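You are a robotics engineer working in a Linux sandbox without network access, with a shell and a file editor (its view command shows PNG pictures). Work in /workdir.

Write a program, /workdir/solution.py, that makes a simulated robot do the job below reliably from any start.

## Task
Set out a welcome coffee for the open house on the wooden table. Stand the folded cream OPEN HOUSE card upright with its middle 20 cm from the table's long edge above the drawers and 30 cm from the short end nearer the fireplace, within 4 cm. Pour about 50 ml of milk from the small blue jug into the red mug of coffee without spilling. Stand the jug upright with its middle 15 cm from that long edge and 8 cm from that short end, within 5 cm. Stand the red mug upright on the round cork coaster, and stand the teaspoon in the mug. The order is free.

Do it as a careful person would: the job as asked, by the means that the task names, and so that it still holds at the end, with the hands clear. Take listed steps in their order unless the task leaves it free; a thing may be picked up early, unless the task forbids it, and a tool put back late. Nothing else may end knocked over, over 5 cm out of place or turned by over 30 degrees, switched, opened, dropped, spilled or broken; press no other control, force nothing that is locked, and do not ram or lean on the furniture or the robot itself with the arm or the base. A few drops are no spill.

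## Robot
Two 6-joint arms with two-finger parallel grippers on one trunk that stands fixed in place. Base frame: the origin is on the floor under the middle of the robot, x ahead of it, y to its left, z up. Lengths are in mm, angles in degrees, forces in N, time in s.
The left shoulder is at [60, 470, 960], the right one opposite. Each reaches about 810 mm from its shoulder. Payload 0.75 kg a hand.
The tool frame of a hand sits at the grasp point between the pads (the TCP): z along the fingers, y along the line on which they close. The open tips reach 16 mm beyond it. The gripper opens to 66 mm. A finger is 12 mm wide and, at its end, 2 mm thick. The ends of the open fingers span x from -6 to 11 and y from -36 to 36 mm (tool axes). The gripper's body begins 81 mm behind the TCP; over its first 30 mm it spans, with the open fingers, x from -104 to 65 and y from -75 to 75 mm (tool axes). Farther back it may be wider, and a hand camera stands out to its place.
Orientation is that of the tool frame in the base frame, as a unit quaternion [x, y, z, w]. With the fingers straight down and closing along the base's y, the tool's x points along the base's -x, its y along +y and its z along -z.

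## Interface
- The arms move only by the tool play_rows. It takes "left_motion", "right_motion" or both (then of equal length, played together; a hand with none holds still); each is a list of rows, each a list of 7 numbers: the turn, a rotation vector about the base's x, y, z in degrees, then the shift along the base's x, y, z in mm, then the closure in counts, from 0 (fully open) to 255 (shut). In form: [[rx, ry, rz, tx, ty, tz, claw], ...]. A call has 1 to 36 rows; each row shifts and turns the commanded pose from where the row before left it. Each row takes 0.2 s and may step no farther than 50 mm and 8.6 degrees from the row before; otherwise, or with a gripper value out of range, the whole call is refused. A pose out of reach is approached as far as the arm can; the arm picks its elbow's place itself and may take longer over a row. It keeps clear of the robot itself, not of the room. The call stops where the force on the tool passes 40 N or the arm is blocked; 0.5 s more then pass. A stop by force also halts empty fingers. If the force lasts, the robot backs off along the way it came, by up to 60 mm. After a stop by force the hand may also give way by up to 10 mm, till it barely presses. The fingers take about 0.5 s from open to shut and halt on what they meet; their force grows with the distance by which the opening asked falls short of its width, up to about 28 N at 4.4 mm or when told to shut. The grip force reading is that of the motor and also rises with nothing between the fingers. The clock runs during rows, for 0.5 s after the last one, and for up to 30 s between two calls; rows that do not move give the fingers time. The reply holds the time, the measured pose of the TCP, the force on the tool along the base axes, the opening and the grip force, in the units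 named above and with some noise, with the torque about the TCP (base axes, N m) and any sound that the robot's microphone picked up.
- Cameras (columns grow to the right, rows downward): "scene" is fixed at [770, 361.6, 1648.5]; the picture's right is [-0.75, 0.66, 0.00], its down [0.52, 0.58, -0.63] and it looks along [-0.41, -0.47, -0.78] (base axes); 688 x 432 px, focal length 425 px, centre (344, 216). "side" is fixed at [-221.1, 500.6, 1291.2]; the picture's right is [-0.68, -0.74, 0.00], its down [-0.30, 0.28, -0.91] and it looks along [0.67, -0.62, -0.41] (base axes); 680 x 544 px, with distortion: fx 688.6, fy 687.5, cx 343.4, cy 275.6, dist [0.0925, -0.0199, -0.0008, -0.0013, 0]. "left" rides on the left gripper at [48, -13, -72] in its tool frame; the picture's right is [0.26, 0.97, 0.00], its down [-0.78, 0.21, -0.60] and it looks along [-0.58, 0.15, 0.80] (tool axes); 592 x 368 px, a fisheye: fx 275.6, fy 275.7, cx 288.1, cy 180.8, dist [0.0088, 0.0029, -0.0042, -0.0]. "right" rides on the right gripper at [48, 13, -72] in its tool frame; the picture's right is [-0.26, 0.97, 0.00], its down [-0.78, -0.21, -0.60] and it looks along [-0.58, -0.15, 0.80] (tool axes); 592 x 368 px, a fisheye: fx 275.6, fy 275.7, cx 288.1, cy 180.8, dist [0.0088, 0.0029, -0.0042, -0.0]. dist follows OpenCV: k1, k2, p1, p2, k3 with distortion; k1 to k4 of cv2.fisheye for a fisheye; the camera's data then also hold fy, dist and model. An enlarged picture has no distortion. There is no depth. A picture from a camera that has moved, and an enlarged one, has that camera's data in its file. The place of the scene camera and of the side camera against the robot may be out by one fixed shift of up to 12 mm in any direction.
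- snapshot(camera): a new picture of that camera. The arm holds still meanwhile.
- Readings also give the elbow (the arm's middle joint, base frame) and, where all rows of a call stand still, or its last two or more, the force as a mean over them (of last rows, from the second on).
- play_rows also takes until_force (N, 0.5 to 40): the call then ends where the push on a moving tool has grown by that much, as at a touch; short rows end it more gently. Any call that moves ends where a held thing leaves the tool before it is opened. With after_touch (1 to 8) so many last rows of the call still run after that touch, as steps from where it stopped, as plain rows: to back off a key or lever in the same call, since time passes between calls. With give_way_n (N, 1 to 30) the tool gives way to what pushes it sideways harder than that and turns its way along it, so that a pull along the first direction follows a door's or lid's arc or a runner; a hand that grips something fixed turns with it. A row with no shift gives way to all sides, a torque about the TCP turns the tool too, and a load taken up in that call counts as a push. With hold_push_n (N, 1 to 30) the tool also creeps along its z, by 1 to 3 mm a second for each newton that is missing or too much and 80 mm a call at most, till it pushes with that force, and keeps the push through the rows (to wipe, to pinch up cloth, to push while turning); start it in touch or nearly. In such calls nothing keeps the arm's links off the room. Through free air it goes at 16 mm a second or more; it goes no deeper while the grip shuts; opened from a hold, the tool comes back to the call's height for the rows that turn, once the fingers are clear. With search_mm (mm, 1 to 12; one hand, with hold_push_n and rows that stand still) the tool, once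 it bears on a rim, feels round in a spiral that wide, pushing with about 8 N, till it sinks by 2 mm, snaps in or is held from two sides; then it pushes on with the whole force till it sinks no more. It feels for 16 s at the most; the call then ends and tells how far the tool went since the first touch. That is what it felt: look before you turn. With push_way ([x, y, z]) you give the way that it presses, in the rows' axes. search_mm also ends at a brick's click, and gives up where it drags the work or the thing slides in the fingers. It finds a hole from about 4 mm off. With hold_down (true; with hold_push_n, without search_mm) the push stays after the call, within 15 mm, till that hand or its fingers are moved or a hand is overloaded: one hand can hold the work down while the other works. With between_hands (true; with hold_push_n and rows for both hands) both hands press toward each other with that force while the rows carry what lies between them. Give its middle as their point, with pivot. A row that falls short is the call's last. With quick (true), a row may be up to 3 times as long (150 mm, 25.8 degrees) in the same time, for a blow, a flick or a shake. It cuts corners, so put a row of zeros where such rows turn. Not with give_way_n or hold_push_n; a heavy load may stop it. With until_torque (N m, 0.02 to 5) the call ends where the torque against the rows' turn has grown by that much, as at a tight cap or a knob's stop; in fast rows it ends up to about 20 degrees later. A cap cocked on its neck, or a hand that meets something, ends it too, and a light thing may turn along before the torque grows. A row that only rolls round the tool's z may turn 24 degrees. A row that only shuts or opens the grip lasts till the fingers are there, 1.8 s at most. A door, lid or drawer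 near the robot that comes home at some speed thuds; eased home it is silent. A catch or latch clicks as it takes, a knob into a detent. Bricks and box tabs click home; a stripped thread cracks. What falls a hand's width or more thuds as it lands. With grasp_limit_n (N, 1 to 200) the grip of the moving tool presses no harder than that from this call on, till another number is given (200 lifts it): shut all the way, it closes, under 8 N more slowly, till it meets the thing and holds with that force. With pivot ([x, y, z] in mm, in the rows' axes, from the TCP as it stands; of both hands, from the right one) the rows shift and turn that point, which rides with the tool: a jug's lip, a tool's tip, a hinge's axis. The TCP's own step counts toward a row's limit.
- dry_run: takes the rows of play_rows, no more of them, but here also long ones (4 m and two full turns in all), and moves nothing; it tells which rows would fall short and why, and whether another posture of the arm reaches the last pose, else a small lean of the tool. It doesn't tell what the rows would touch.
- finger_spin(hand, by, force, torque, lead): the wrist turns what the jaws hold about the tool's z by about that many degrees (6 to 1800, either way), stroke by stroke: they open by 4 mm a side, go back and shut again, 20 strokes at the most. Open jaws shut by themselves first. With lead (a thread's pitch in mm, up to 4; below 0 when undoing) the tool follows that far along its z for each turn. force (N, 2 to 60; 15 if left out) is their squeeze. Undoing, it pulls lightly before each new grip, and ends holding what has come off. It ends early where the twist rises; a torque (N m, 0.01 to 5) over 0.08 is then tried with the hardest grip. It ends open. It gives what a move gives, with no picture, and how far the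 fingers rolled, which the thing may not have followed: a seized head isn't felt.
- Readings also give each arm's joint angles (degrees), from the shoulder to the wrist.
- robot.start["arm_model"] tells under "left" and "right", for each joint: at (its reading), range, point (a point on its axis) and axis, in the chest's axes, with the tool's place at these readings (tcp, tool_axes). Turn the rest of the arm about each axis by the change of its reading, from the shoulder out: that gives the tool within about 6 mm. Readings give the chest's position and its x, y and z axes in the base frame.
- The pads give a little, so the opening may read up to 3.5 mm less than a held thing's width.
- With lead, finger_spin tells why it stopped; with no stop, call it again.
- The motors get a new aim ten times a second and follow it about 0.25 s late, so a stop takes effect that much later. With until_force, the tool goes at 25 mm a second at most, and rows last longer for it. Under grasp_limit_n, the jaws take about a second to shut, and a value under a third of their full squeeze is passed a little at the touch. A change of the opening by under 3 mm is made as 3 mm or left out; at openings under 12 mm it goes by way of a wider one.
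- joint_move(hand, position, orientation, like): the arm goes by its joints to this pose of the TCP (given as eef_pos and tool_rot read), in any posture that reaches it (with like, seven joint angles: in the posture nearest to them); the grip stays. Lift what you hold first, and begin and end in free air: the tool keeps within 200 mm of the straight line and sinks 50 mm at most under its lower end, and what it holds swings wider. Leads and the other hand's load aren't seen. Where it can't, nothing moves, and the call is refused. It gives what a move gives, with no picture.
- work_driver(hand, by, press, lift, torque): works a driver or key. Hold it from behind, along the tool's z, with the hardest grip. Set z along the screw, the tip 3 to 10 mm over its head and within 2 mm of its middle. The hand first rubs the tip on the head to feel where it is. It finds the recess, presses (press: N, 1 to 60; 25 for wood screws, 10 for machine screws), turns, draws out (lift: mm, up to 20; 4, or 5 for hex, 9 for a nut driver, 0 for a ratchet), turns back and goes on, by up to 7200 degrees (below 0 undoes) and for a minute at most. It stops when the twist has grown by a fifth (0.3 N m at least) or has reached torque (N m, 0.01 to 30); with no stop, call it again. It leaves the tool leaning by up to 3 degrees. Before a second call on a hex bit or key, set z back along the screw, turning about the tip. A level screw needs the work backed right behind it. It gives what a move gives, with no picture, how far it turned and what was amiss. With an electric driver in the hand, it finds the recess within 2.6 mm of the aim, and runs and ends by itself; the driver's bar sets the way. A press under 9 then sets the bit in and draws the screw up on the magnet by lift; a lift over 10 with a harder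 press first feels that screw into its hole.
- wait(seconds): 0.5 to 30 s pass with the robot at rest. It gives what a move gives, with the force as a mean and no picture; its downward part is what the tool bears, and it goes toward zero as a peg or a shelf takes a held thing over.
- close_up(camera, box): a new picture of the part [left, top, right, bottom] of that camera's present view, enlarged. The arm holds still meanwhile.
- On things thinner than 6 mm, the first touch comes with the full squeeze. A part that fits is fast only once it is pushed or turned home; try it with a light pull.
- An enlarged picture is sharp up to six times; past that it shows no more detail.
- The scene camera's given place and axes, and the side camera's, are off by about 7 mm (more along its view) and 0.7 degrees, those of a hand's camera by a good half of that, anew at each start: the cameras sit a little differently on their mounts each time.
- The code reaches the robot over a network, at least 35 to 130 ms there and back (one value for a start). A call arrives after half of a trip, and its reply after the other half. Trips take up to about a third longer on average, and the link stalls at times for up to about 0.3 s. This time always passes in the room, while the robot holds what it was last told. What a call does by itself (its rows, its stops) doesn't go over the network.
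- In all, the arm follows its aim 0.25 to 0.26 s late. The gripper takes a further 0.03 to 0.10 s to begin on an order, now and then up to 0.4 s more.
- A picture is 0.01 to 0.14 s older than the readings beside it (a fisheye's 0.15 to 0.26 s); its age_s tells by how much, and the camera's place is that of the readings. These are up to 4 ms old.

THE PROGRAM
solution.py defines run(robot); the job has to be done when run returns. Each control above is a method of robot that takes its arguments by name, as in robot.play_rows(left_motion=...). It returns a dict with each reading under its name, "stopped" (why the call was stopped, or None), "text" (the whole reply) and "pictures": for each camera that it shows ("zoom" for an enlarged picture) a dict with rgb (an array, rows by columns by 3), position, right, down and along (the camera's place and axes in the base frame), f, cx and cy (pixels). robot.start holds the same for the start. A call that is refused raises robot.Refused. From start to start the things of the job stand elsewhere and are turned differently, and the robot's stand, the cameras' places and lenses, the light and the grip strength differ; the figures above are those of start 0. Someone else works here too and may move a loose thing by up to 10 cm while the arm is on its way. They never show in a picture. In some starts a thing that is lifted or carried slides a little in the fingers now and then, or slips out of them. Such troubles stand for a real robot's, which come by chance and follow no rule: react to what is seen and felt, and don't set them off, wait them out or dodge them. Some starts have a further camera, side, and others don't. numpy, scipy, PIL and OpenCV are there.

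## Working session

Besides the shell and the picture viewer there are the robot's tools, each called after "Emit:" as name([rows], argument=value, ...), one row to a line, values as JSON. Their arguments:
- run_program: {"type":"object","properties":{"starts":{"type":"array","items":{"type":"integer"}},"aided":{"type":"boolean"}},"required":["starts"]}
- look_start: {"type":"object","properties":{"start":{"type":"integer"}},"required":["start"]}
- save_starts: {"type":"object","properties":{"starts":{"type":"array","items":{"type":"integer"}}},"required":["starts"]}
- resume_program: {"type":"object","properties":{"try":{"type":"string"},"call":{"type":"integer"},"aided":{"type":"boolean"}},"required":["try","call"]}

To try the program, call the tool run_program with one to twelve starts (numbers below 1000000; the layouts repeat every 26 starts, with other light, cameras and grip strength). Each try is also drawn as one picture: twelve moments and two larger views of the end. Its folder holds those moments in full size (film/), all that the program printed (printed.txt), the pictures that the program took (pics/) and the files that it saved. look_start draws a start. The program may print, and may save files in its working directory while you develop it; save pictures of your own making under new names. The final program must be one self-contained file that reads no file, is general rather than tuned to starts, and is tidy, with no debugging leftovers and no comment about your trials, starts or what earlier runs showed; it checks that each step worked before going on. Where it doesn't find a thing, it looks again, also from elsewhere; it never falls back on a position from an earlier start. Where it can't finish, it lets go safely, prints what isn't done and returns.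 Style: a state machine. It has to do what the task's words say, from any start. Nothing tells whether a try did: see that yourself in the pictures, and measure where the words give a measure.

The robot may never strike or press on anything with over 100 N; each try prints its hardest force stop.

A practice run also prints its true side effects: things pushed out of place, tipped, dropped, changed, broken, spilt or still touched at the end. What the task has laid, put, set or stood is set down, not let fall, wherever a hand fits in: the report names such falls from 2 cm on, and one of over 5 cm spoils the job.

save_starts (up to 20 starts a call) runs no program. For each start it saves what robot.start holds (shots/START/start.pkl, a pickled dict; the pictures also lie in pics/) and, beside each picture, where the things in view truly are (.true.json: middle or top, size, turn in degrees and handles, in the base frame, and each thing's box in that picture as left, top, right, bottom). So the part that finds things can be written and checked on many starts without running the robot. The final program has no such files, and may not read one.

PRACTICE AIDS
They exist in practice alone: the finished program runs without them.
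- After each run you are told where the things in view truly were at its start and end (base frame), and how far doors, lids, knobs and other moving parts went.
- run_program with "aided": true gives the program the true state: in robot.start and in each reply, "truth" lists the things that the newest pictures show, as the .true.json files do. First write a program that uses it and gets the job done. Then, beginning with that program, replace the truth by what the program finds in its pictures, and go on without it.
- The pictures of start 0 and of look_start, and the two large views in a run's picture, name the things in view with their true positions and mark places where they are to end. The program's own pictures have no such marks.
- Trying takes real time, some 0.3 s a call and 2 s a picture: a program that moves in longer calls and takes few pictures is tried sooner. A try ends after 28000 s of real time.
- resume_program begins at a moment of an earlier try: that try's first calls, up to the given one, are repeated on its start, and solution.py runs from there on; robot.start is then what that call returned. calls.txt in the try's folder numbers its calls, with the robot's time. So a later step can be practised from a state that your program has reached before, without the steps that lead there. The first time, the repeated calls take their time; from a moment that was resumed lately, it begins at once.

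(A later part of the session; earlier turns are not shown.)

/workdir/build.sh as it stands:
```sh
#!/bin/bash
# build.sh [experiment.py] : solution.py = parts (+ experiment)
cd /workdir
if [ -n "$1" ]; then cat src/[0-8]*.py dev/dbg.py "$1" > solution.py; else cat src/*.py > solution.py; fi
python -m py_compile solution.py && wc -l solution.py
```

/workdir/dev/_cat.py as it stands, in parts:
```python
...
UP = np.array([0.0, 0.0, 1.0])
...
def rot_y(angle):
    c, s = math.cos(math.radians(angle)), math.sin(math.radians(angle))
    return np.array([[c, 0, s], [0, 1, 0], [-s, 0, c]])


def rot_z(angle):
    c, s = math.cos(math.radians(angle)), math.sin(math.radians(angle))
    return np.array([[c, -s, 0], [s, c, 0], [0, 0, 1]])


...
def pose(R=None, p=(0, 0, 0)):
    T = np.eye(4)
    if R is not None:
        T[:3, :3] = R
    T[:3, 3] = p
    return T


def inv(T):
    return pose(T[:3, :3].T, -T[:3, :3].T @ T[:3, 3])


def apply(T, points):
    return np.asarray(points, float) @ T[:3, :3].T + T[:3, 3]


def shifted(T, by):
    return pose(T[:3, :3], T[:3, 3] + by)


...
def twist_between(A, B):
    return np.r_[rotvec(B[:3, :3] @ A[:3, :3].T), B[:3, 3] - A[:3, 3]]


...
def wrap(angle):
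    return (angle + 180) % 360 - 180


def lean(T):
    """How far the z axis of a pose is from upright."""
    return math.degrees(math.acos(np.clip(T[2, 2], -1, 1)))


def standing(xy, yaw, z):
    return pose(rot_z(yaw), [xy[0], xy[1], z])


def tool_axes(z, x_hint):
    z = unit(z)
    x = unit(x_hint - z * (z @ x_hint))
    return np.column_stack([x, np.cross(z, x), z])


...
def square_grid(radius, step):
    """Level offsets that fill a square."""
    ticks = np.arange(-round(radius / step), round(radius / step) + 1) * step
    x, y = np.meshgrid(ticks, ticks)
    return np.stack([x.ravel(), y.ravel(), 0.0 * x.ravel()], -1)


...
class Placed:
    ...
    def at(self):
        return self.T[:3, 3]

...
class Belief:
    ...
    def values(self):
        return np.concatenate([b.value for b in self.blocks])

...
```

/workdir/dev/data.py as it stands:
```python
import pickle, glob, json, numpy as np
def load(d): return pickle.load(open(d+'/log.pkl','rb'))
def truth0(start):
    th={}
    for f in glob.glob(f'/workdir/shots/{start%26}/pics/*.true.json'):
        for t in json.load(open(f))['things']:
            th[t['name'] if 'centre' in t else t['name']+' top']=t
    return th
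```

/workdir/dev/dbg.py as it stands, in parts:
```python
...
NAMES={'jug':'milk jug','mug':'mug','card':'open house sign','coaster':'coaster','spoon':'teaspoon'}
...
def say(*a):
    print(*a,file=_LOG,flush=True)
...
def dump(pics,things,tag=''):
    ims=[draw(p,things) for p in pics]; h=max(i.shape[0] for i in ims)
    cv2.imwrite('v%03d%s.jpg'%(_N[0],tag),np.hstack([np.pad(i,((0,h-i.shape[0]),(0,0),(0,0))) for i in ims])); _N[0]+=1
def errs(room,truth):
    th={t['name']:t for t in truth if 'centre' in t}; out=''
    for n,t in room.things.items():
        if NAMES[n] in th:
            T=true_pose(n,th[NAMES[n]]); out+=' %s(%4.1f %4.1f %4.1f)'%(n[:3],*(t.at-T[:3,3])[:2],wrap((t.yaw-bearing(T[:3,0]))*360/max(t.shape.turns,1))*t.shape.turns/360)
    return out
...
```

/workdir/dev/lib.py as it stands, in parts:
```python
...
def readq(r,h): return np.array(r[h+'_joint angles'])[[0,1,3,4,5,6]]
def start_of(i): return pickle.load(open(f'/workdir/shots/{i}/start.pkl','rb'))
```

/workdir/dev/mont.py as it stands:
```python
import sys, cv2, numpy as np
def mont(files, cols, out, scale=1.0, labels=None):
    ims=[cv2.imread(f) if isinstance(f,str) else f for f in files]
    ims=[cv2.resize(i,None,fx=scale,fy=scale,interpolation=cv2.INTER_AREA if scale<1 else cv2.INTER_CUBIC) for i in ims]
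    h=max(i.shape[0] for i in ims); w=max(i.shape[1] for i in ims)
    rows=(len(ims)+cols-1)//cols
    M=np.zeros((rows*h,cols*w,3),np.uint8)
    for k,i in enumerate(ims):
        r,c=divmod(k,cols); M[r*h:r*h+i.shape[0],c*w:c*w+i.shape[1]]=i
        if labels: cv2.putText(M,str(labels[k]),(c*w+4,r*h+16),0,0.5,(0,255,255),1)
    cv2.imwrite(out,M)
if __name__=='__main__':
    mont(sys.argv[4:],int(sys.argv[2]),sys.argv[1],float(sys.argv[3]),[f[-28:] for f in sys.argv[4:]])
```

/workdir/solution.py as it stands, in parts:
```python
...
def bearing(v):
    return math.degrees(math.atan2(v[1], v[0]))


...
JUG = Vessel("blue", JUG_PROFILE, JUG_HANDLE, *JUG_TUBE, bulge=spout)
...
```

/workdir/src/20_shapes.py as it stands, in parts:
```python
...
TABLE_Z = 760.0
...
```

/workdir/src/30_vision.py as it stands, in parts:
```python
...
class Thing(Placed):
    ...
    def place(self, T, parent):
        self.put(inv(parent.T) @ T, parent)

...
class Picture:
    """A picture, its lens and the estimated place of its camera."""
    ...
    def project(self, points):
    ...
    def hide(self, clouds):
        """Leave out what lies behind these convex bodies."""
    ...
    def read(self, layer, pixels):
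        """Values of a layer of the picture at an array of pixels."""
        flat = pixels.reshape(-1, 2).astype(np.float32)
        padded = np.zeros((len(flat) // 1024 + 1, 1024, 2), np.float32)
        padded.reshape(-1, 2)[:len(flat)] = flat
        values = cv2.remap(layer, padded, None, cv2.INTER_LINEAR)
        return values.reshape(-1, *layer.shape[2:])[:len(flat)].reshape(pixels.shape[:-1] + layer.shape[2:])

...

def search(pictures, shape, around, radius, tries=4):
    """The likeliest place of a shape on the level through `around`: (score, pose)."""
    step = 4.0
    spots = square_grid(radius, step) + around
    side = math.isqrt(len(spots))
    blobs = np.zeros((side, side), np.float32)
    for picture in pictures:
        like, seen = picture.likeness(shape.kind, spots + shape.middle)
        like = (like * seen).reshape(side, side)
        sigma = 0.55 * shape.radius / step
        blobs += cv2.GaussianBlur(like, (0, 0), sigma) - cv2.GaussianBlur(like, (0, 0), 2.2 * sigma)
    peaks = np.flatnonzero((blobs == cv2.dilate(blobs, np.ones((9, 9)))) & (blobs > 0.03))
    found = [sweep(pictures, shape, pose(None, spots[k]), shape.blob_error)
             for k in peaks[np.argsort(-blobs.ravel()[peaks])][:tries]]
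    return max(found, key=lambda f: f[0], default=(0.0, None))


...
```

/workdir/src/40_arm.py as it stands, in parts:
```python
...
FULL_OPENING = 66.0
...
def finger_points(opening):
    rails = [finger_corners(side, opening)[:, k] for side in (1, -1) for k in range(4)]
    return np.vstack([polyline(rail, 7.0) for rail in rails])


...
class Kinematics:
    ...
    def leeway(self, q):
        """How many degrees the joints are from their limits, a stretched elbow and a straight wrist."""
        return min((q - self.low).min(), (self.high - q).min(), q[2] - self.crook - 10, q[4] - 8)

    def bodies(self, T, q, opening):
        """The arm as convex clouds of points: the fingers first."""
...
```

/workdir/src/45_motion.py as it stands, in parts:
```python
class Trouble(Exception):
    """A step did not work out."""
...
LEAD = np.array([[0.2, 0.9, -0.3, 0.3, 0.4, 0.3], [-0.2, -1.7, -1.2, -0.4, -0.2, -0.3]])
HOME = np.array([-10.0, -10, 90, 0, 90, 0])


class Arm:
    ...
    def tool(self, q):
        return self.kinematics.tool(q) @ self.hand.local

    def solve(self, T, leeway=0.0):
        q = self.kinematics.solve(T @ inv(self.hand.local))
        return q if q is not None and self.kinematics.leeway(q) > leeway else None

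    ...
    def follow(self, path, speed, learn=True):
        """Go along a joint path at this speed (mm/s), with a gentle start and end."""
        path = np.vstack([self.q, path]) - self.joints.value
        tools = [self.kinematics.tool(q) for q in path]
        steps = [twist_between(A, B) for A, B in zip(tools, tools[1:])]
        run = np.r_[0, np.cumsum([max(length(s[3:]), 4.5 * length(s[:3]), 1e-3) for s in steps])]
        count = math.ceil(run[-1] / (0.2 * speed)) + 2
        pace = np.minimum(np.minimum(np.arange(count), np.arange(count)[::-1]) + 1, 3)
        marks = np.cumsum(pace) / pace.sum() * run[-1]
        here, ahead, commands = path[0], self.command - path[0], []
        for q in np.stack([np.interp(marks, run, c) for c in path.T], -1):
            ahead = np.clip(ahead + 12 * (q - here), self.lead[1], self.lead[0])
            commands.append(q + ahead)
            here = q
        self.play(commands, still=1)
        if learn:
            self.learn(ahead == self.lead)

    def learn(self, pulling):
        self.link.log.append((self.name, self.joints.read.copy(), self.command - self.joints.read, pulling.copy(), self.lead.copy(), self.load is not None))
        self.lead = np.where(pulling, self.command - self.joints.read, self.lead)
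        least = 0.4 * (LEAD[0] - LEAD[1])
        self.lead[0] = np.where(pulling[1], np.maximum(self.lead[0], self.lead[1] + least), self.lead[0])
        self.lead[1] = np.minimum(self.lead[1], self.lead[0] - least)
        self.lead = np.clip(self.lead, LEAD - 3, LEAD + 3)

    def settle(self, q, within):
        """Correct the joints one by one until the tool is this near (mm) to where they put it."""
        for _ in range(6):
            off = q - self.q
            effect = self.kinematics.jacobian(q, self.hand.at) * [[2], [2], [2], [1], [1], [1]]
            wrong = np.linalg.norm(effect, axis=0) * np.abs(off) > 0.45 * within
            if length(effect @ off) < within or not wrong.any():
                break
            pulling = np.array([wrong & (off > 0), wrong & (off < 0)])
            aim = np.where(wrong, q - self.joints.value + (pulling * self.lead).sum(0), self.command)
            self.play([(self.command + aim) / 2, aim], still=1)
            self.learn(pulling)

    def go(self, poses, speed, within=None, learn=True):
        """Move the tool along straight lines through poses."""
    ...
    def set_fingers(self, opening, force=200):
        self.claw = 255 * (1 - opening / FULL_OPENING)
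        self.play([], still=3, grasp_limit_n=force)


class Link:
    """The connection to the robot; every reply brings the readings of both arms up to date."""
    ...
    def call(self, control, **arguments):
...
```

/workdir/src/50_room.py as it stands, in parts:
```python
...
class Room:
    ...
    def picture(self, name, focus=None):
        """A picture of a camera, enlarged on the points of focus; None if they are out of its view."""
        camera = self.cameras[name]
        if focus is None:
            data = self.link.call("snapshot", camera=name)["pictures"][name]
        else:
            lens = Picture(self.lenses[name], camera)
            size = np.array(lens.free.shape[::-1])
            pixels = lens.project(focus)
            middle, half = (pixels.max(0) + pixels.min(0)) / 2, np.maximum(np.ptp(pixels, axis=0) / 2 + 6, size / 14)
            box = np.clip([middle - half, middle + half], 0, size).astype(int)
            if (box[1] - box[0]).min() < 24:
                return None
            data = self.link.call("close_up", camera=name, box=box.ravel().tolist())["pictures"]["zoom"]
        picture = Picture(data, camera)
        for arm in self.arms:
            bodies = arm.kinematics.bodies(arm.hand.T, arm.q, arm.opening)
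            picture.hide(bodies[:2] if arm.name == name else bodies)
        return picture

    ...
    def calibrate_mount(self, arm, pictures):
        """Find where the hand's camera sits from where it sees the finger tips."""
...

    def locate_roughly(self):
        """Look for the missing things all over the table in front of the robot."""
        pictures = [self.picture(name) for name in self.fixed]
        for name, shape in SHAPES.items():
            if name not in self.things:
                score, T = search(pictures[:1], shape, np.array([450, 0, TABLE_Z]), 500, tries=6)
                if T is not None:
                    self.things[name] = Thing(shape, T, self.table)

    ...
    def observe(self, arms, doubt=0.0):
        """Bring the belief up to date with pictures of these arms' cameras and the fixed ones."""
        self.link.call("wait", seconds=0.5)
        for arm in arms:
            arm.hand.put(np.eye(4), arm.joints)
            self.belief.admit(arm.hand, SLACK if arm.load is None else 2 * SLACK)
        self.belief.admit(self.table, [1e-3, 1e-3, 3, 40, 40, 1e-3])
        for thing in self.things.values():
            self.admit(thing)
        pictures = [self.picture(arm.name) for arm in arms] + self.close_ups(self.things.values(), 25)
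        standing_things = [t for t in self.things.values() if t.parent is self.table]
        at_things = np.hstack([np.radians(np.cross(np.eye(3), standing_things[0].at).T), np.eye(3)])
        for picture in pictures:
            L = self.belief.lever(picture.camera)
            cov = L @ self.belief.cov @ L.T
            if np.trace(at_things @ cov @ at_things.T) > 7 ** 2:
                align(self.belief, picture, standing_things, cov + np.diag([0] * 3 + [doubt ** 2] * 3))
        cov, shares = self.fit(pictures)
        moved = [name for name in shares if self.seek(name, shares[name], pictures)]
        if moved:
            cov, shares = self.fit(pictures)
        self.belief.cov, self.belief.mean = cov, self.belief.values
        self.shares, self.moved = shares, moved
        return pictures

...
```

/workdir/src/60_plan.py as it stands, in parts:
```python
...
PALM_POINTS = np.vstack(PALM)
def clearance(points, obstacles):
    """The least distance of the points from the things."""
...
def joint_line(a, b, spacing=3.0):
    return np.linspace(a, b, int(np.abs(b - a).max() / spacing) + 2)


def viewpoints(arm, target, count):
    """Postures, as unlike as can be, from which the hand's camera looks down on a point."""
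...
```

View /workdir/dev/m1.png

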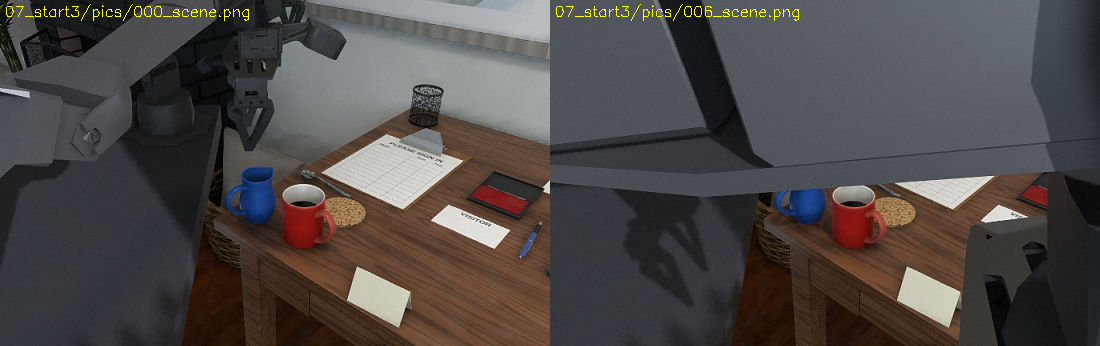

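```bash
cd /workdir/dev; export OMP_NUM_THREADS=1; python -c "
from lib import *
Q=np.array([[readq(start_of(i),h) for h in('left','right')] for i in range(40)])
print(Q.min(0)); print(Q.max(0))
P=np.array([[start_of(i)[h+'_eef_pos'] for h in('left','right')] for i in range(40)]); print(P.min(0),P.max(0))
print(' '.join(str(tuple(int(v) for v in start_of(i)['pictures']['scene']['position'])) for i in range(26)))
print(' '.join(str(tuple(int(v) for v in start_of(i)['pictures']['side']['position'])) for i in range(26)))
L=pickle.load(open('../runs/007_start7/log.pkl','rb'))['log']
np.set_printoptions(precision=1)
for l in L[:14]: print(l[0][0],l[1],l[2],l[3][0]*1-l[3][1])
"
```

```text
[[  0.  -12.1  17.8  -0.1  85.4   0. ]
 [-33.6 -17.   17.2  -0.2  85.4 -33.6]]
[[ 63.8  45.7 100.    0.1 117.1  63.8]
 [ 63.9  46.2  99.1   0.1 117.4  63.8]]
[[ 274.2    0.7 1035.9]
 [ 286.  -672.1 1036.3]] [[ 414.3  470.  1185.4]
 [ 399.1   -0.2 1191.7]]
(770, 361, 1648) (767, 473, 1455) (865, 49, 1534) (313, -574, 1328) (930, -244, 1847) (986, 313, 1328) (714, -528, 1709) (572, -610, 1523) (863, 186, 1481) (508, 603, 1497) (704, 535, 1427) (274, -704, 1491) (-67, 298, 1537) (1136, -15, 1512) (967, 374, 1541) (1228, -623, 1672) (952, -76, 1696) (647, -278, 1564) (1007, 151, 1638) (647, -732, 1405) (1110, -76, 1708) (-45, 298, 1661) (-152, 275, 1587) (1023, -294, 1508) (642, 654, 1407) (-235, 430, 1340)
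(-221, 500, 1291) (821, -485, 1147) (288, 887, 1093) (233, 801, 1149) (1066, -48, 1176) (-193, 476, 1244) (257, 806, 1227) (-449, -329, 1295) (872, -423, 1100) (1105, 7, 1101) (572, -595, 1114) (810, 336, 1210) (1046, 53, 1253) (761, -878, 1333) (401, 810, 1323) (-753, 376, 1369) (869, -899, 1109) (1072, 161, 1207) (-405, 414, 1192) (-250, 523, 1292) (402, -615, 1160) (1219, -180, 1248) (604, 790, 1265) (-414, 349, 1266) (1035, -92, 1179) (1018, 202, 1126)
l [  0.   -2.   76.7   0.  105.5   0. ] [ 0.   0.8 -0.8  0.   0.5  0. ] [ 0  1 -1  0  1  0]
l [-10.2 -10.8  89.6   0.   89.9   0. ] [ 0.  -0.9  0.1  0.  -0.1  0. ] [-1 -1  1  0 -1  0]
r [ 30.3 -15.3  89.9  -0.1 106.1  30.1] [-0.1  0.4 -0.6 -0.   0.1 -0.1] [ 0  1 -1  0  1  0]
r [-10.2  -9.8  90.1   0.6  90.   -0.4] [ 0.   0.2 -0.3 -0.3 -0.2  0.1] [-1  1  1  1 -1 -1]
l [ 91.9  25.7  84.5 -46.4  47.2 152.2] [-0.5 -0.2  0.2  0.1 -2.  -0.3] [ 1  1 -1 -1 -1  1]
l [ 52.3  38.3  61.6  33.9  47.1 127.4] [-0.4 -0.8  1.2  2.3 -1.9 -2.5] [-1  1 -1  1 -1 -1]
l [ 87.2  41.1  45.3 -43.7  91.4 -30. ] [ 0.2  0.6 -1.5 -1.1  0.9  0.1] [ 1  1 -1 -1  1 -1]
l [ 40.8  21.3  83.7  28.9  56.9 -59.1] [-0.1 -1.7 -0.4 -0.5  0.1  0.2] [-1 -1  1  1 -1 -1]
l [ 40.8  21.6  81.4  26.   59.6 -59.3] [ 0.5  0.4 -1.2 -1.   0.2  0.4] [ 1  1 -1 -1  1  0]
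l [ 41.3  21.6  81.3  25.8  59.2 -59.5] [ 0.3 -1.8 -0.1 -0.8 -0.3  0.6] [ 1 -1  1  0 -1  0]
l [ 40.9  21.6  81.6  26.1  58.9 -59.4] [ 0.1 -2.   0.  -0.4 -0.3  0.8] [-1 -1  1  1 -1  1]
l [ 40.9  21.3  81.8  26.2  58.9 -59. ] [ 0.5 -1.9 -0.1 -0.5 -0.3  0.8] [ 1 -1  1  0  0  1]
l [ 41.   21.3  81.9  26.6  58.5 -59. ] [ 0.6  0.5 -1.4 -0.9  0.1  0.8] [ 1  1 -1  0  0  0]
l [ 41.1  21.6  81.6  26.2  58.8 -59.1] [ 0.5  0.3 -1.3 -1.1  0.3  0.9] [ 1  1 -1 -1  1  0]
```

```bash
cd /workdir; python - <<'E'
s=open('src/45_motion.py').read()
s=s.replace('''        if learn:
            self.learn(ahead == self.lead)
''','''        if learn and speed <= 80:
            self.learn(ahead == self.lead)
''')
s=s.replace('''        for _ in range(6):
            off = q - self.q
''','''        self.link.call("wait", seconds=0.5)
        for _ in range(6):
            off = q - self.q
''')
s=s.replace("HOME = np.array([-10.0, -10, 90, 0, 90, 0])\n","")
open('src/45_motion.py','w').write(s)
s=open('src/50_room.py').read()
s=s.replace('''        picture = Picture(data, camera)
        for arm in self.arms:''','''        return self.masked(name, data)

    def masked(self, name, data):
        picture = Picture(data, self.cameras[name])
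        for arm in self.arms:''')
s=s.replace('''    def locate_roughly(self):
        """Look for the missing things all over the table in front of the robot."""
        pictures = [self.picture(name) for name in self.fixed]
''','''    def locate_roughly(self, pictures):
        """Look for the missing things all over the table in front of the robot."""
''').replace("search(pictures[:1], shape","search(pictures, shape")
open('src/50_room.py','w').write(s)
E
cat >> src/60_plan.py <<'E'
def hand_points(opening):
    return np.vstack([finger_points(opening), PALM_POINTS])


def backed(T, distance):
    return T @ pose(None, [0, 0, -distance])


def shortfall(value, least, enough):
    """A cost that is zero for a value that is enough, and forbids one under the least."""
    return np.inf if value < least else (max(0.0, enough - value) / (enough - least)) ** 2


def rest_posture(room, arm):
    """A posture beside the table in which the arm hides least from the fixed cameras."""
    spots = np.vstack([t.at + square_grid(60, 30) + [0, 0, 40] for t in room.things.values()])

    def hidden(q):
        cost = 0.002 * abs(q[0] + 10)
        for name, weight in zip(room.fixed, (1.0, 0.5)):
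            lens = Picture(room.lenses[name], room.cameras[name])
            lens.hide(arm.kinematics.bodies(arm.tool(q), q, FULL_OPENING))
            cost += weight * (1 - lens.read(lens.free, lens.project(spots)).mean())
        return cost

    return min((np.array([waist, shoulder, elbow, 0, 180 - shoulder - elbow, 0.0])
                for waist in (-34, -10, 12) for shoulder, elbow in ((-10, 92), (-32, 112))), key=hidden)


def hand_clearance(room, poses, opening, ignore=()):
    """The least distance of the hand in these poses from the things, the trunk and the table."""
    points = np.vstack([apply(T, hand_points(opening)) for T in poses])
    palm = np.vstack([apply(T, PALM_POINTS) for T in poses])
    obstacles = [t for t in room.things.values() if t not in ignore] + [room.slab]
    return min(clearance(points, obstacles), palm[:, 2].min() - TABLE_Z - 10)


def travel(room, arm, goal):
    """Take a hand that holds nothing that could spill through the air to a posture."""
    start, held = arm.q, [arm.load] if arm.load else []

    def room_on(path):
        poses = [arm.tool(q) for q in path]
        own = np.vstack([finger_points(arm.opening)] + [apply(t.local, t.shape.cloud) for t in held])
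        points = np.vstack([apply(T, own) for T in poses])
        return min(hand_clearance(room, poses, arm.opening, held), points[:, 2].min() - TABLE_Z,
                   clearance(points, [t for t in room.things.values() if t not in held]))

    def raised(q, height):
        return np.linspace(q, q - np.array([0, 1, 0, 0, 0, 0]) * height, int(height / 3) + 2)

    ways = []
    enough = min(35, room_on([start]) - 2, room_on([goal]) - 2)
    for up, down in sorted(itertools.product((0, 8, 18, 30), repeat=2), key=sum):
        out, home = raised(start, up), raised(goal, down)[::-1]
        path = np.vstack([out, joint_line(out[-1], home[0]), home])
        ways.append((room_on(path), len(ways), path))
        if ways[-1][0] >= enough:
            break
    gap, _, path = max(ways)
    if gap < min(3, enough):
        raise Trouble(f"the {arm.name} arm finds no free way")
    arm.follow(path, 200)


E
cat > dev/common.py <<'E'
def survey(robot,which=('left','right'),count=4):
    link=Link(robot); room=Room(link)
    room.locate_roughly([room.masked('scene',room.lenses['scene'])])
    for arm in link.arms: travel(room,arm,rest_posture(room,arm))
    room.observe([])
    for arm in link.arms:
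        if arm.name not in which: continue
        mid=np.median([t.at for t in room.things.values()],0)+[0,0,20]
        views=viewpoints(arm,mid,count); pics=[]
        for q in views[:0:-1]:
            travel(room,arm,q); pics.append(room.picture(arm.name))
        ok=room.calibrate_mount(arm,pics)
        for q in views:
            travel(room,arm,q); pics=room.observe([arm],10)
        say(arm.name,'mount',ok,arm.camera.value,errs(room,robot.start['truth']),arm.joints.value)
        if arm.name=='right' or len(which)>1: travel(room,arm,rest_posture(room,arm))
    return link,room
def tru(link,name):
    r=link.call('snapshot',camera='scene')
    t=[t for t in r.get('truth',[]) if t['name']==NAMES[name] and 'centre' in t]
    return t[0] if t else None
def report(room,arm,name,tag,pics=False):
    p=room.observe([arm]); t=tru(room.link,name); th=room.things[name]
    if pics: dump(p,room.things.values(),tag)
    say('  ',tag,'w',arm.opening,'est lean %.1f z %.1f'%(lean(th.T),th.at[2]),'true',t and (t['tilt'],t['foot_top_z'],t['centre'],t['yaw']),'grip',twist_between(arm.grip0,th.local) if arm.load else '','slack',arm.hand.value)
def try_grip(room,arm,name,G,opening,tag,tilts=(),lift=20,force=200):
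    thing=room.things[name]; opts=[]
    for k,g in enumerate(G):
        T=thing.T@g; qs=[arm.solve(x,5) for x in(T,backed(T,60),shifted(T,[0,0,lift]))]
        if all(q is not None for q in qs):
            c=hand_clearance(room,[T,backed(T,30),backed(T,60)],opening,[thing])
            if c>8: opts.append((min(c,25)+min(min(arm.kinematics.leeway(q) for q in qs),25),k))
    if not opts: say(tag,'no option'); return
    g=G[max(opts)[1]]; say(tag,'option',max(opts),'self',clearance(apply(thing.T@g,hand_points(opening)),[thing]))
    travel(room,arm,arm.solve(backed(thing.T@g,60))); arm.set_fingers(66); room.observe([arm]); arm.set_fingers(opening)
    T=thing.T@g; arm.go([backed(T,20)],60,1.2); arm.go([T],30,1.0); report(room,arm,name,'open',True)
    say('   off',twist_between(thing.T@g,arm.hand.T),'q',arm.q)
    arm.set_fingers(0,force); say('   force',room.link.last[arm.name+'_finger_force']); T0=thing.T
    thing.place(thing.T,arm.hand); arm.load=thing; arm.grip0=thing.local; report(room,arm,name,'shut')
    H=arm.hand.T; arm.go([shifted(H,[0,0,lift])],25,2); report(room,arm,name,'up',True)
    room.link.call('wait',seconds=5); report(room,arm,name,'later')
    for a in tilts:
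        try: arm.go([shifted(T0,[0,0,lift+15])@pose(rot_y(-a))@inv(thing.local)],25,2); report(room,arm,name,'tilt%d'%a)
        except Trouble as e: say('   ',e)
    arm.go([shifted(T0,[0,0,12])@inv(thing.local)],25,2); report(room,arm,name,'low')
    arm.go([shifted(T0,[0,0,-2])@inv(thing.local)],15,learn=False); report(room,arm,name,'down')
    arm.set_fingers(opening); thing.place(standing(thing.at,thing.yaw,TABLE_Z),room.table); arm.load=None
    arm.go([backed(arm.hand.T,60)],40); report(room,arm,name,'off')
def handle_grips(x,z,a):
    zz=np.array([-math.sin(math.radians(a)),0,-math.cos(math.radians(a))])
    return [pose(tool_axes(zz,s*np.array([1.,0,-1])),[x,0,z]) for s in(1,-1)]
def rim_grips(r,z,skip=()):
    return [pose(rot_z(a))@pose(tool_axes(-UP,np.array([0,s*1.,0])),[r,0,z]) for a in range(45,316,15) if not any(abs(wrap(a-k))<45 for k in skip) for s in(1,-1)]
E
cat > dev/e5.py <<'E'
def run(robot):
    link,room=survey(robot,('left',)); arm=link.arms[0]
    try_grip(room,arm,'jug',handle_grips(68,66,0),30,'jug outer vertical',(15,))
    try_grip(room,arm,'jug',handle_grips(68,68,35),30,'jug outer 35',(15,))
    try_grip(room,arm,'jug',handle_grips(55,84,0),30,'jug top',(15,))
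    try_grip(room,arm,'mug',rim_grips(37,90),28,'mug rim')
    try_grip(room,arm,'mug',handle_grips(70,62,0),30,'mug outer vertical')
    pickle.dump(link.log,open('log.pkl','wb'))
E
cat dev/common.py dev/e5.py > /tmp/e.py; ./build.sh /tmp/e.py
```

```text
1317 solution.py
```

Emit:
run_program(starts=[5], aided=true)

```text
start 5: the program crashed; ended at 378 s after 369 calls; force stops 0; side effects: coffee mug is still touched; picture: runs/008_start5/film.png
truly, at the start (base frame, mm): open house sign middle [533.0, -60.0, 788.0], turned 23.0 degrees; milk jug middle [310.0, 197.0, 810.0], turned 45.0 degrees; mug middle [392.0, 75.0, 807.0], turned -48.0 degrees; coaster top [453.0, 198.0, 766.0], turned 45.0 degrees; teaspoon middle [431.0, 304.0, 767.0], turned 135.0 degrees; coaster middle [453.0, 198.0, 763.0], turned 45.0 degrees
truly, at the end (base frame, mm): open house sign middle [533.0, -60.0, 788.0], turned 23.0 degrees; milk jug middle [304.0, 201.0, 810.0], turned 43.0 degrees; mug middle [396.0, 72.0, 818.0], turned -48.0 degrees; coaster top [453.0, 198.0, 766.0], turned 45.0 degrees; teaspoon middle [431.0, 304.0, 767.0], turned 135.0 degrees; coffee mug top [391.0, 77.0, 775.0], turned -48.0 degrees; coaster middle [453.0, 198.0, 763.0], turned 45.0 degrees; visitor card middle [700.0, 148.0, 760.0], its own corners [[628.0, 166.0, 760.0], [718.0, 77.0, 760.0], [772.0, 130.0, 760.0], [682.0, 220.0, 760.0]], 100% lying open; left table drawer middle [672.0, 36.0, 654.0], slid to 0.0 (shut 0.0, open 330.0); red zero key middle [798.0, 7.0, 783.0], slid to -0.0 (shut 0.0, open 6.0); pen middle [796.0, 95.0, 765.0], turned 49.0 degrees; sign-in sheet middle [603.0, 377.0, 763.0], its own corners [[428.0, 356.0, 763.0], [581.0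, 202.0, 764.0], [778.0, 399.0, 764.0], [626.0, 552.0, 764.0]], 100% lying open; count key middle [821.0, -16.0, 783.0], slid to -0.0 (shut 0.0, open 6.0); clipboard middle [615.0, 389.0, 769.0], turned 45.0 degrees; visitor counter middle [829.0, 9.0, 785.0], turned 45.0 degrees; ink pad middle [788.0, 223.0, 766.0], turned 45.0 degrees
truly, parts that move: clipboard clip turns from -6 (shut) to 28 (open) degrees: -4.5 at the start, -4.5 to -4.5 on the way, -4.5 at the end; left table drawer slides from 0 (shut) to 330 (open) mm: 0 at the start, 0 to 0 on the way, 0 at the end; red zero key slides from 0 (shut) to 6 (open) mm: -0 at the start, -0 to -0 on the way, -0 at the end; count key slides from 0 (shut) to 6 (open) mm: -0 at the start, -0 to -0 on the way, -0 at the end; ones wheel turns from -10 (shut) to 334 (open) degrees: -0 at the start, -0 to -0 on the way, -0 at the end
Traceback (most recent call last):
  File "solution.py", line 1316, in run
    try_grip(room,arm,'mug',handle_grips(70,62,0),30,'mug outer vertical')
    ~~~~~~~~^^^^^^^^^^^^^^^^^^^^^^^^^^^^^^^^^^^^^^^^^^^^^^^^^^^^^^^^^^^^^^
  File "solution.py", line 1301, in try_grip
    arm.go([shifted(T0,[0,0,12])@inv(thing.local)],25,2); report(room,arm,name,'low')
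    ~~~~~~^^^^^^^^^^^^^^^^^^^^^^^^^^^^^^^^^^^^^^^^^^^^^^
  File "solution.py", line 955, in go
    raise Trouble(f"the {self.name} arm cannot reach along its way")
<run_path>.Trouble: the left arm cannot reach along its way
```

```bash
cd /workdir; cat runs/008_start5/log.txt
```

```text
left mount True [ 0.  -0.  -0.3  3.3  1.5 -2. ]  jug( 0.7 -2.8  0.1) mug(-0.4 -2.2 -0.8) coa(-1.9 -2.5 -0.0) car(-2.0 -0.1 -0.3) spo( 1.5 -5.1 -0.3) [-1.4 -0.1 -0.2  5.   0.1 -1.2]
jug outer vertical option (50, 1) self 9.797750819698607
   open w 29.9 est lean 0.1 z 759.9 true (0, [760.0, 860.0], [310.0, 197.0, 810.0], 45.0) grip  slack [ 0.2  0.3  0.1 -0.2 -0.1  0.3]
   off [-0.2 -0.1 -0.  -0.5  0.4  0.3] q [ 40.5  18.1 113.8  -0.4  48.1  85.7]
   force 33.5
   shut w 12.4 est lean 1.5 z 759.7 true (1, [760.0, 861.0], [310.0, 196.0, 810.0], 45.0) grip [-0.8 -0.9  0.7 -1.2  0.7 -0.3] slack [ 0.   0.1 -0.1  0.2 -0.5  0.6]
   up w 12.4 est lean 6.0 z 773.5 true (15, [756.0, 883.0], [312.0, 198.0, 820.0], 45.0) grip [-0.7 -6.4 -3.6 -5.1 -3.6  7.8] slack [ 0.3  0.6  0.7 -1.4  1.5  1.2]
   later w 12.4 est lean 15.8 z 766.7 true (15, [756.0, 884.0], [312.0, 198.0, 820.0], 45.0) grip [  0.1 -15.5   0.6 -16.4  -0.2  13.5] slack [ 0.2 -0.   0.3 -1.2 -0.4  2. ]
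   tilt15 w 12.2 est lean 15.0 z 789.8 true (43, [752.0, 903.0], [310.0, 198.0, 827.0], 46.0) grip [ -1.4 -15.5  -4.6 -18.8  -4.3  20.9] slack [-0.1  0.   0.2 -0.1  0.6 -0.1]
   low w 12.4 est lean 11.7 z 764.9 true (11, [756.0, 879.0], [311.0, 202.0, 817.0], 42.0) grip [  0.6 -26.7  -0.  -31.7  -1.3  22.8] slack [-0.1 -0.   0.2 -0.4 -0.   0.9]
   down w 12.2 est lean 1.2 z 760.6 true (2, [758.0, 863.0], [312.0, 201.0, 810.0], 45.0) grip [  0.3 -25.    0.6 -29.7  -0.3  22.1] slack [ 0.   0.   0.1 -0.1  0.1  0.2]
   off w 30.4 est lean 0.0 z 760.0 true (0, [760.0, 860.0], [311.0, 199.0, 810.0], 45.0) grip  slack [-0.2  0.1 -0.  -0.1  0.3  0.7]
jug outer 35 option (50, 1) self 10.879182427532898
   open w 29.9 est lean 0.0 z 760.0 true (0, [760.0, 860.0], [311.0, 199.0, 810.0], 45.0) grip  slack [ 0.1  0.   0.1 -0.3  0.1 -0.1]
   off [-0.1  0.1 -0.   0.7 -0.5  1.3] q [ 23.5  26.6 107.6  35.8  65.6  47.2]
   force 32.9
   shut w 10.6 est lean 0.8 z 759.7 true (0, [760.0, 860.0], [311.0, 199.0, 810.0], 44.0) grip [-0.5 -0.7  0.6 -0.7  0.4 -0.4] slack [ 0.1 -0.   0.  -0.2  0.4  0.5]
   up w 10.6 est lean 14.2 z 766.0 true (14, [757.0, 882.0], [315.0, 203.0, 819.0], 44.0) grip [ -1.8 -13.8   0.6 -22.8   0.6   1.9] slack [-0.1 -0.1  0.1 -0.7 -0.4  0.4]
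   later w 10.6 est lean 15.9 z 766.7 true (15, [756.0, 883.0], [317.0, 203.0, 820.0], 44.0) grip [ -1.3 -15.7   0.4 -25.4   0.4   1.6] slack [-0.1  0.1  0.1 -0.1 -0.1  0.3]
   tilt15 w 10.6 est lean 15.6 z 786.7 true (37, [756.0, 907.0], [310.0, 201.0, 832.0], 46.0) grip [  2.  -15.6  -3.3 -33.3  -1.9   6.8] slack [ 0.1 -0.3  0.2  0.3  0.9 -1.6]
   low w 10.1 est lean 13.0 z 765.7 true (13, [757.0, 880.0], [312.0, 203.0, 819.0], 38.0) grip [ -3.1 -28.3   1.9 -46.3   3.7  -2. ] slack [-0.1 -0.3  0.1  0.1 -0.1  0. ]
   down w 10.1 est lean 1.3 z 760.8 true (2, [758.0, 863.0], [305.0, 202.0, 810.0], 42.0) grip [ -4.9 -27.9   3.3 -44.5   7.2  -3. ] slack [ 0.  -0.1  0.2  0.   0.3  0. ]
   off w 30.1 est lean 0.0 z 760.0 true (0, [760.0, 860.0], [303.0, 201.0, 810.0], 42.0) grip  slack [ 0.1 -0.   0.  -0.2  0.4  0.6]
jug top option (50, 1) self 10.897315883635242
   open w 29.9 est lean 0.0 z 760.0 true (0, [760.0, 860.0], [303.0, 201.0, 810.0], 42.0) grip  slack [ 0.  -0.   0.1 -0.4  0.   0. ]
   off [-0.1 -0.   0.4  0.5  0.7 -0.1] q [ 42.4  15.  114.4   0.   50.5  85.1]
   force 33.2
   shut w 9.9 est lean 1.5 z 760.1 true (1, [760.0, 861.0], [303.0, 201.0, 810.0], 42.0) grip [-0.1 -1.2  0.1 -1.5  0.4  0.2] slack [-0.1 -0.2  0.1  0.1  0.4  0.5]
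   up w 9.9 est lean 12.1 z 770.7 true (12, [763.0, 885.0], [310.0, 205.0, 824.0], 43.0) grip [ -1.3 -11.8   0.6 -17.2   1.7   9.8] slack [-0.1 -0.1  0.2 -0.6 -0.2  0.9]
   later w 9.9 est lean 12.9 z 772.6 true (12, [764.0, 887.0], [311.0, 205.0, 825.0], 43.0) grip [ -1.3 -12.7   0.7 -19.    1.9  10.7] slack [-0.1  0.  -0.1 -0.  -0.   0.3]
   tilt15 w 9.9 est lean 15.3 z 794.8 true (15, [784.0, 912.0], [294.0, 193.0, 848.0], 43.0) grip [ -1.1 -12.7   0.8 -19.2   1.7  11.1] slack [-0.2 -0.1  0.1 -0.3 -0.8 -0.5]
   low w 9.9 est lean 1.4 z 770.2 true (1, [769.0, 872.0], [304.0, 201.0, 821.0], 43.0) grip [ -0.8 -13.5   0.4 -20.4   1.7  12.1] slack [-0.2 -0.1 -0.1 -0.1 -1.1 -0.6]
   down w 9.9 est lean 0.1 z 760.0 true (1, [759.0, 861.0], [304.0, 202.0, 810.0], 43.0) grip [ -1.9 -13.6   0.3 -20.3   3.1  11.2] slack [-0.  -0.2  0.1  0.3 -0.3  0.2]
   off w 29.9 est lean 0.0 z 760.0 true (0, [760.0, 860.0], [304.0, 201.0, 810.0], 43.0) grip  slack [-0.1 -0.   0.  -0.3 -0.2 -0.2]
mug rim option (50, 37) self -17.212274896026333
   open w 28.1 est lean 0.4 z 760.4 true (0, [760.0, 855.0], [392.0, 75.0, 807.0], -48.0) grip  slack [ 0.3 -0.2 -0.1 -0.2  2.2 -1.4]
   off [-0.2  0.  -0.3  0.7 -0.1  1.8] q [53.1 41.7 66.5 -0.1 71.6 50.1]
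   force 32.9
   shut w 5.1 est lean 1.1 z 760.9 true (1, [760.0, 857.0], [391.0, 75.0, 808.0], -45.0) grip [ 0.9 -0.1 -2.   0.7 -1.2 -0.3] slack [ 0.3 -0.2 -0.1 -0.   1.7 -1.5]
   up w 5.1 est lean 2.6 z 781.7 true (2, [779.0, 880.0], [392.0, 75.0, 829.0], -45.0) grip [ 2.4  0.1 -3.1  0.9 -3.4  0.7] slack [ 0.2 -0.3 -0.   0.6  2.2 -0.9]
   later w 5.1 est lean 2.8 z 783.1 true (2, [780.0, 881.0], [392.0, 75.0, 831.0], -45.0) grip [ 2.5  0.1 -2.1  0.9 -3.4  0.7] slack [ 0.4 -0.4  0.1  0.3  1.8 -1.5]
   low w 5.1 est lean 0.4 z 773.3 true (0, [773.0, 868.0], [393.0, 74.0, 821.0], -47.0) grip [ 2.3  0.  -3.2  0.8 -3.4  0.7] slack [ 0.5 -0.2  0.   0.3  2.3 -1.7]
   down w 5.1 est lean 0.5 z 760.6 true (0, [760.0, 856.0], [392.0, 75.0, 808.0], -48.0) grip [ 2.   0.1 -2.3  1.1 -3.   0.8] slack [ 0.3 -0.2 -0.1  0.1  2.4 -1.4]
   off w 28.1 est lean 0.0 z 760.1 true (0, [760.0, 855.0], [392.0, 75.0, 807.0], -48.0) grip  slack [-0.   0.1 -0.1 -0.3  2.   0.4]
mug outer vertical option (np.float64(41.274723446035765), 1) self 9.109236854364319
   open w 29.9 est lean 0.0 z 760.2 true (0, [760.0, 855.0], [392.0, 75.0, 807.0], -48.0) grip  slack [ 0.3 -0.6 -0.   1.6  1.2 -1.2]
   off [-0.2 -0.  -0.1  0.4 -1.2  2.6] q [50.2 55.3 46.  -0.3 79.2  2.2]
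   force 32.8
   shut w 13.8 est lean 0.9 z 760.6 true (0, [760.0, 856.0], [392.0, 75.0, 808.0], -48.0) grip [-0.2 -0.9 -0.4 -1.4  0.5 -0.8] slack [ 0.4 -0.6  0.1  1.9  0.9 -0.9]
   up w 13.8 est lean 12.6 z 767.3 true (13, [758.0, 877.0], [396.0, 72.0, 817.0], -48.0) grip [  0.5 -12.1  -0.7 -13.3  -0.6  11.4] slack [-0.1 -0.9 -0.6  1.5  2.3  0.6]
   later w 13.8 est lean 14.1 z 768.2 true (14, [758.0, 879.0], [396.0, 72.0, 818.0], -48.0) grip [ -0.1 -13.8   0.  -16.1   0.6  14. ] slack [ 0.2 -0.5 -0.1  1.7  1.2 -0.1]
```

```bash
cd /workdir
cat >> dev/common.py <<'E'
def braced(side,tip_z,gap):
    r=np.interp(tip_z,*JUG.profile[1:-1].T)
    corner,slope=((-1.7,18.5),(8.1,12.8))[side<0]
    a=slope+math.degrees(math.atan2(31-r,98.5-tip_z))
    R=tool_axes(rot_y(a)@-UP,np.array([side*1.,0,0]))
    return [pose(R,np.array([r+gap-0.5,0,tip_z])-R@[corner,0,16])]
E
cat > dev/e5.py <<'E'
def run(robot):
    link,room=survey(robot,('left',)); arm=link.arms[0]
    try_grip(room,arm,'jug',braced(1,66,1),30,'jug block-in 66',(15,))
    try_grip(room,arm,'jug',braced(1,55,0.5),30,'jug block-in 55',(15,))
    try_grip(room,arm,'jug',braced(-1,60,0.5),30,'jug cam-in 60',(15,))
    try_grip(room,arm,'jug',braced(1,60,0),30,'jug block-in 60 weak',(15,),force=14)
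    try_grip(room,arm,'jug',[g for g in rim_grips(28.5,94) if abs(abs(bearing(g[:3,3]))-45)<5],26,'jug rim',(15,))
    pickle.dump(link.log,open('log.pkl','wb'))
E
cat dev/common.py dev/e5.py > /tmp/e.py; ./build.sh /tmp/e.py
```

```text
1323 solution.py
```

Emit:
run_program(starts=[5], aided=true)

```text
start 5: the program ran to its end; ended at 435 s after 407 calls; force stops 0; side effects: none; picture: runs/009_start5/film.png
truly, at the start (base frame, mm): open house sign middle [533.0, -60.0, 788.0], turned 23.0 degrees; milk jug middle [310.0, 197.0, 810.0], turned 45.0 degrees; mug middle [392.0, 75.0, 807.0], turned -48.0 degrees; coaster top [453.0, 198.0, 766.0], turned 45.0 degrees; teaspoon middle [431.0, 304.0, 767.0], turned 135.0 degrees; coaster middle [453.0, 198.0, 763.0], turned 45.0 degrees
truly, at the end (base frame, mm): open house sign middle [533.0, -60.0, 788.0], turned 23.0 degrees; milk jug middle [309.0, 187.0, 810.0], turned 44.0 degrees; mug middle [392.0, 75.0, 807.0], turned -48.0 degrees; coaster top [453.0, 198.0, 766.0], turned 45.0 degrees; teaspoon middle [431.0, 304.0, 767.0], turned 135.0 degrees; coffee mug top [380.0, 88.0, 767.0], turned -48.0 degrees; coaster middle [453.0, 198.0, 763.0], turned 45.0 degrees; sign-in sheet middle [603.0, 377.0, 763.0], its own corners [[428.0, 355.0, 763.0], [581.0, 202.0, 764.0], [779.0, 399.0, 764.0], [626.0, 552.0, 764.0]], 100% lying open; clipboard middle [615.0, 389.0, 769.0], turned 45.0 degrees; visitor card middle [700.0, 148.0, 760.0], its own corners [[628.0, 166.0, 760.0], [718.0, 77.0, 760.0], [772.0, 130.0, 760.0], [682.0, 220.0, 760.0]], 100% lying open
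truly, parts that move: clipboard clip turns from -6 (shut) to 28 (open) degrees: -4.5 at the start, -4.5 to -4.5 on the way, -4.5 at the end; left table drawer slides from 0 (shut) to 330 (open) mm: 0 at the start, 0 to 0 on the way, 0 at the end
```

```bash
cd /workdir; cat runs/009_start5/log.txt | sed 's/slack.*//' | grep -v -e '^   off \[' -e ' low ' -e ' open '
```

```text
left mount True [ 0.  -0.  -0.2  3.3  1.5 -1.9]  jug( 0.5 -2.8  0.0) mug(-0.6 -2.2 -1.1) coa(-2.1 -2.5 -0.0) car(-2.2 -0.1 -0.3) spo( 1.2 -5.2 -0.2) [-1.3 -0.1 -0.2  5.   0.2 -1.2]
jug block-in 66 option (50, 0) self 3.696751263357516
   force 33.6
   shut w 12.9 est lean 3.0 z 760.3 true (1, [760.0, 862.0], [310.0, 196.0, 811.0], 44.0) grip [ 0.4  2.8  0.2  0.9 -0.  -0.5] 
   up w 11.5 est lean 15.2 z 777.6 true (14, [768.0, 893.0], [315.0, 200.0, 830.0], 44.0) grip [ 0.1 14.8  0.7 18.1  0.7 -0.6] 
   later w 11.5 est lean 15.9 z 779.5 true (14, [769.0, 895.0], [316.0, 199.0, 832.0], 44.0) grip [-0.1 15.5  0.8 18.6  0.7 -1. ] 
   tilt15 w 11.5 est lean 15.1 z 794.3 true (13, [785.0, 909.0], [300.0, 187.0, 847.0], 45.0) grip [-0.2 15.6  0.9 18.7  0.8 -0.9] 
   down w 11.3 est lean 0.6 z 760.6 true (2, [758.0, 862.0], [310.0, 196.0, 810.0], 45.0) grip [ 0.4 16.7  0.8 19.5  0.  -2.2] 
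   off w 30.4 est lean 0.0 z 760.0 true (0, [760.0, 860.0], [308.0, 195.0, 810.0], 45.0) grip  
jug block-in 55 option (50, 0) self 3.0156719505622362
   force 32.5
   shut w 11.3 est lean 2.2 z 759.8 true (0, [760.0, 860.0], [308.0, 195.0, 810.0], 45.0) grip [ 0.5  1.9  0.   1.2 -0.3  0.3] 
   up w 11.0 est lean 6.3 z 777.6 true (5, [775.0, 884.0], [311.0, 198.0, 829.0], 45.0) grip [ 0.1  6.1 -0.2  7.4  0.4  1.1] 
   later w 11.0 est lean 6.6 z 779.6 true (5, [776.0, 886.0], [312.0, 197.0, 831.0], 45.0) grip [ 0.   6.3 -0.2  7.6  0.4  1.2] 
   tilt15 w 11.0 est lean 14.7 z 797.0 true (13, [788.0, 912.0], [298.0, 184.0, 850.0], 45.0) grip [-0.2  6.3 -0.1  7.6  0.6  1.4] 
   down w 11.0 est lean 0.0 z 760.7 true (2, [758.0, 863.0], [309.0, 194.0, 810.0], 45.0) grip [ 0.5  6.9 -0.7  8.2  0.1  0.6] 
   off w 30.1 est lean 0.0 z 760.0 true (0, [760.0, 860.0], [308.0, 193.0, 810.0], 45.0) grip  
jug cam-in 60 option (50, 0) self 3.1139597837256687
   force 32.8
   shut w 12.2 est lean 1.9 z 759.7 true (0, [760.0, 861.0], [308.0, 194.0, 810.0], 46.0) grip [-0.6 -1.6 -0.4 -2.7  1.7 -1. ] 
   up w 12.2 est lean 2.3 z 779.5 true (1, [779.0, 881.0], [310.0, 195.0, 830.0], 46.0) grip [-0.2 -1.7 -0.4 -3.   1.2 -0.8] 
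   later w 12.2 est lean 2.1 z 781.6 true (1, [781.0, 883.0], [311.0, 194.0, 832.0], 46.0) grip [-0.4 -1.7 -0.2 -3.   1.4 -0.8] 
   tilt15 w 12.2 est lean 15.0 z 793.1 true (14, [783.0, 909.0], [297.0, 183.0, 846.0], 46.0) grip [-0.4 -1.6 -0.2 -2.9  1.5 -0.7] 
   down w 11.5 est lean 1.4 z 760.1 true (1, [759.0, 862.0], [309.0, 193.0, 810.0], 45.0) grip [-2.  -2.7 -0.5 -3.2  3.7 -1.4] 
   off w 29.7 est lean 0.0 z 760.0 true (0, [760.0, 860.0], [308.0, 193.0, 810.0], 45.0) grip  
jug block-in 60 weak option (50, 0) self 2.657480358259832
   force 12.3
   shut w 13.3 est lean 1.9 z 759.7 true (0, [760.0, 860.0], [307.0, 192.0, 810.0], 44.0) grip [ 0.   1.9 -0.7  1.   0.6 -0.1] 
   up w 13.3 est lean 4.3 z 779.2 true (2, [778.0, 883.0], [309.0, 192.0, 830.0], 44.0) grip [-0.9  4.3 -0.9  4.2  1.7  0.3] 
   later w 13.3 est lean 4.6 z 781.3 true (3, [779.0, 886.0], [310.0, 191.0, 832.0], 45.0) grip [-1.   4.4 -0.8  4.3  1.8  0.4] 
   tilt15 w 13.3 est lean 14.4 z 796.3 true (13, [788.0, 911.0], [297.0, 182.0, 849.0], 44.0) grip [-0.9  4.1 -0.5  4.2  1.6  0.6] 
   down w 13.1 est lean 0.4 z 760.5 true (2, [758.0, 862.0], [309.0, 190.0, 810.0], 44.0) grip [-0.3  5.1 -1.   5.1  1.2  0.3] 
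   off w 30.1 est lean 0.0 z 760.0 true (0, [760.0, 860.0], [308.0, 188.0, 810.0], 44.0) grip  
jug rim option (50, 3) self -15.35338912646705
   force 32.8
   shut w 4.6 est lean 2.1 z 759.7 true (1, [760.0, 861.0], [305.0, 188.0, 810.0], 47.0) grip [ 1.8 -0.8 -3.4  0.4  1.7  0.2] 
   up w 4.6 est lean 2.9 z 779.0 true (1, [779.0, 881.0], [305.0, 187.0, 830.0], 48.0) grip [ 3.1 -0.7 -3.9  0.6  0.1  0.8] 
   later w 4.6 est lean 3.3 z 781.2 true (1, [780.0, 884.0], [306.0, 186.0, 832.0], 48.0) grip [ 3.3 -0.7 -3.8  0.6 -0.2  1. ] 
   tilt15 w 4.6 est lean 14.6 z 793.2 true (13, [784.0, 909.0], [298.0, 181.0, 846.0], 44.0) grip [ 2.6 -0.8 -4.2  0.7  0.3  0.5] 
   down w 4.6 est lean 0.4 z 760.3 true (2, [758.0, 862.0], [310.0, 187.0, 810.0], 44.0) grip [ 2.2 -0.9 -3.9  0.4  0.8  0.5] 
   off w 25.5 est lean 0.0 z 760.0 true (0, [760.0, 860.0], [309.0, 187.0, 810.0], 44.0) grip  
```

```bash
cd /workdir; ls runs/009_start5/*.jpg; cd runs/009_start5; python -c "
import cv2,numpy as np
ims=[cv2.imread(f) for f in ('v001up.jpg','v005up.jpg')]
cv2.imwrite('/workdir/dev/m1.png',np.vstack(ims))
"
```

```text
runs/009_start5/v000open.jpg
runs/009_start5/v001up.jpg
runs/009_start5/v002open.jpg
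runs/009_start5/v003up.jpg
runs/009_start5/v004open.jpg
runs/009_start5/v005up.jpg
runs/009_start5/v006open.jpg
runs/009_start5/v007up.jpg
runs/009_start5/v008open.jpg
runs/009_start5/v009up.jpg
```

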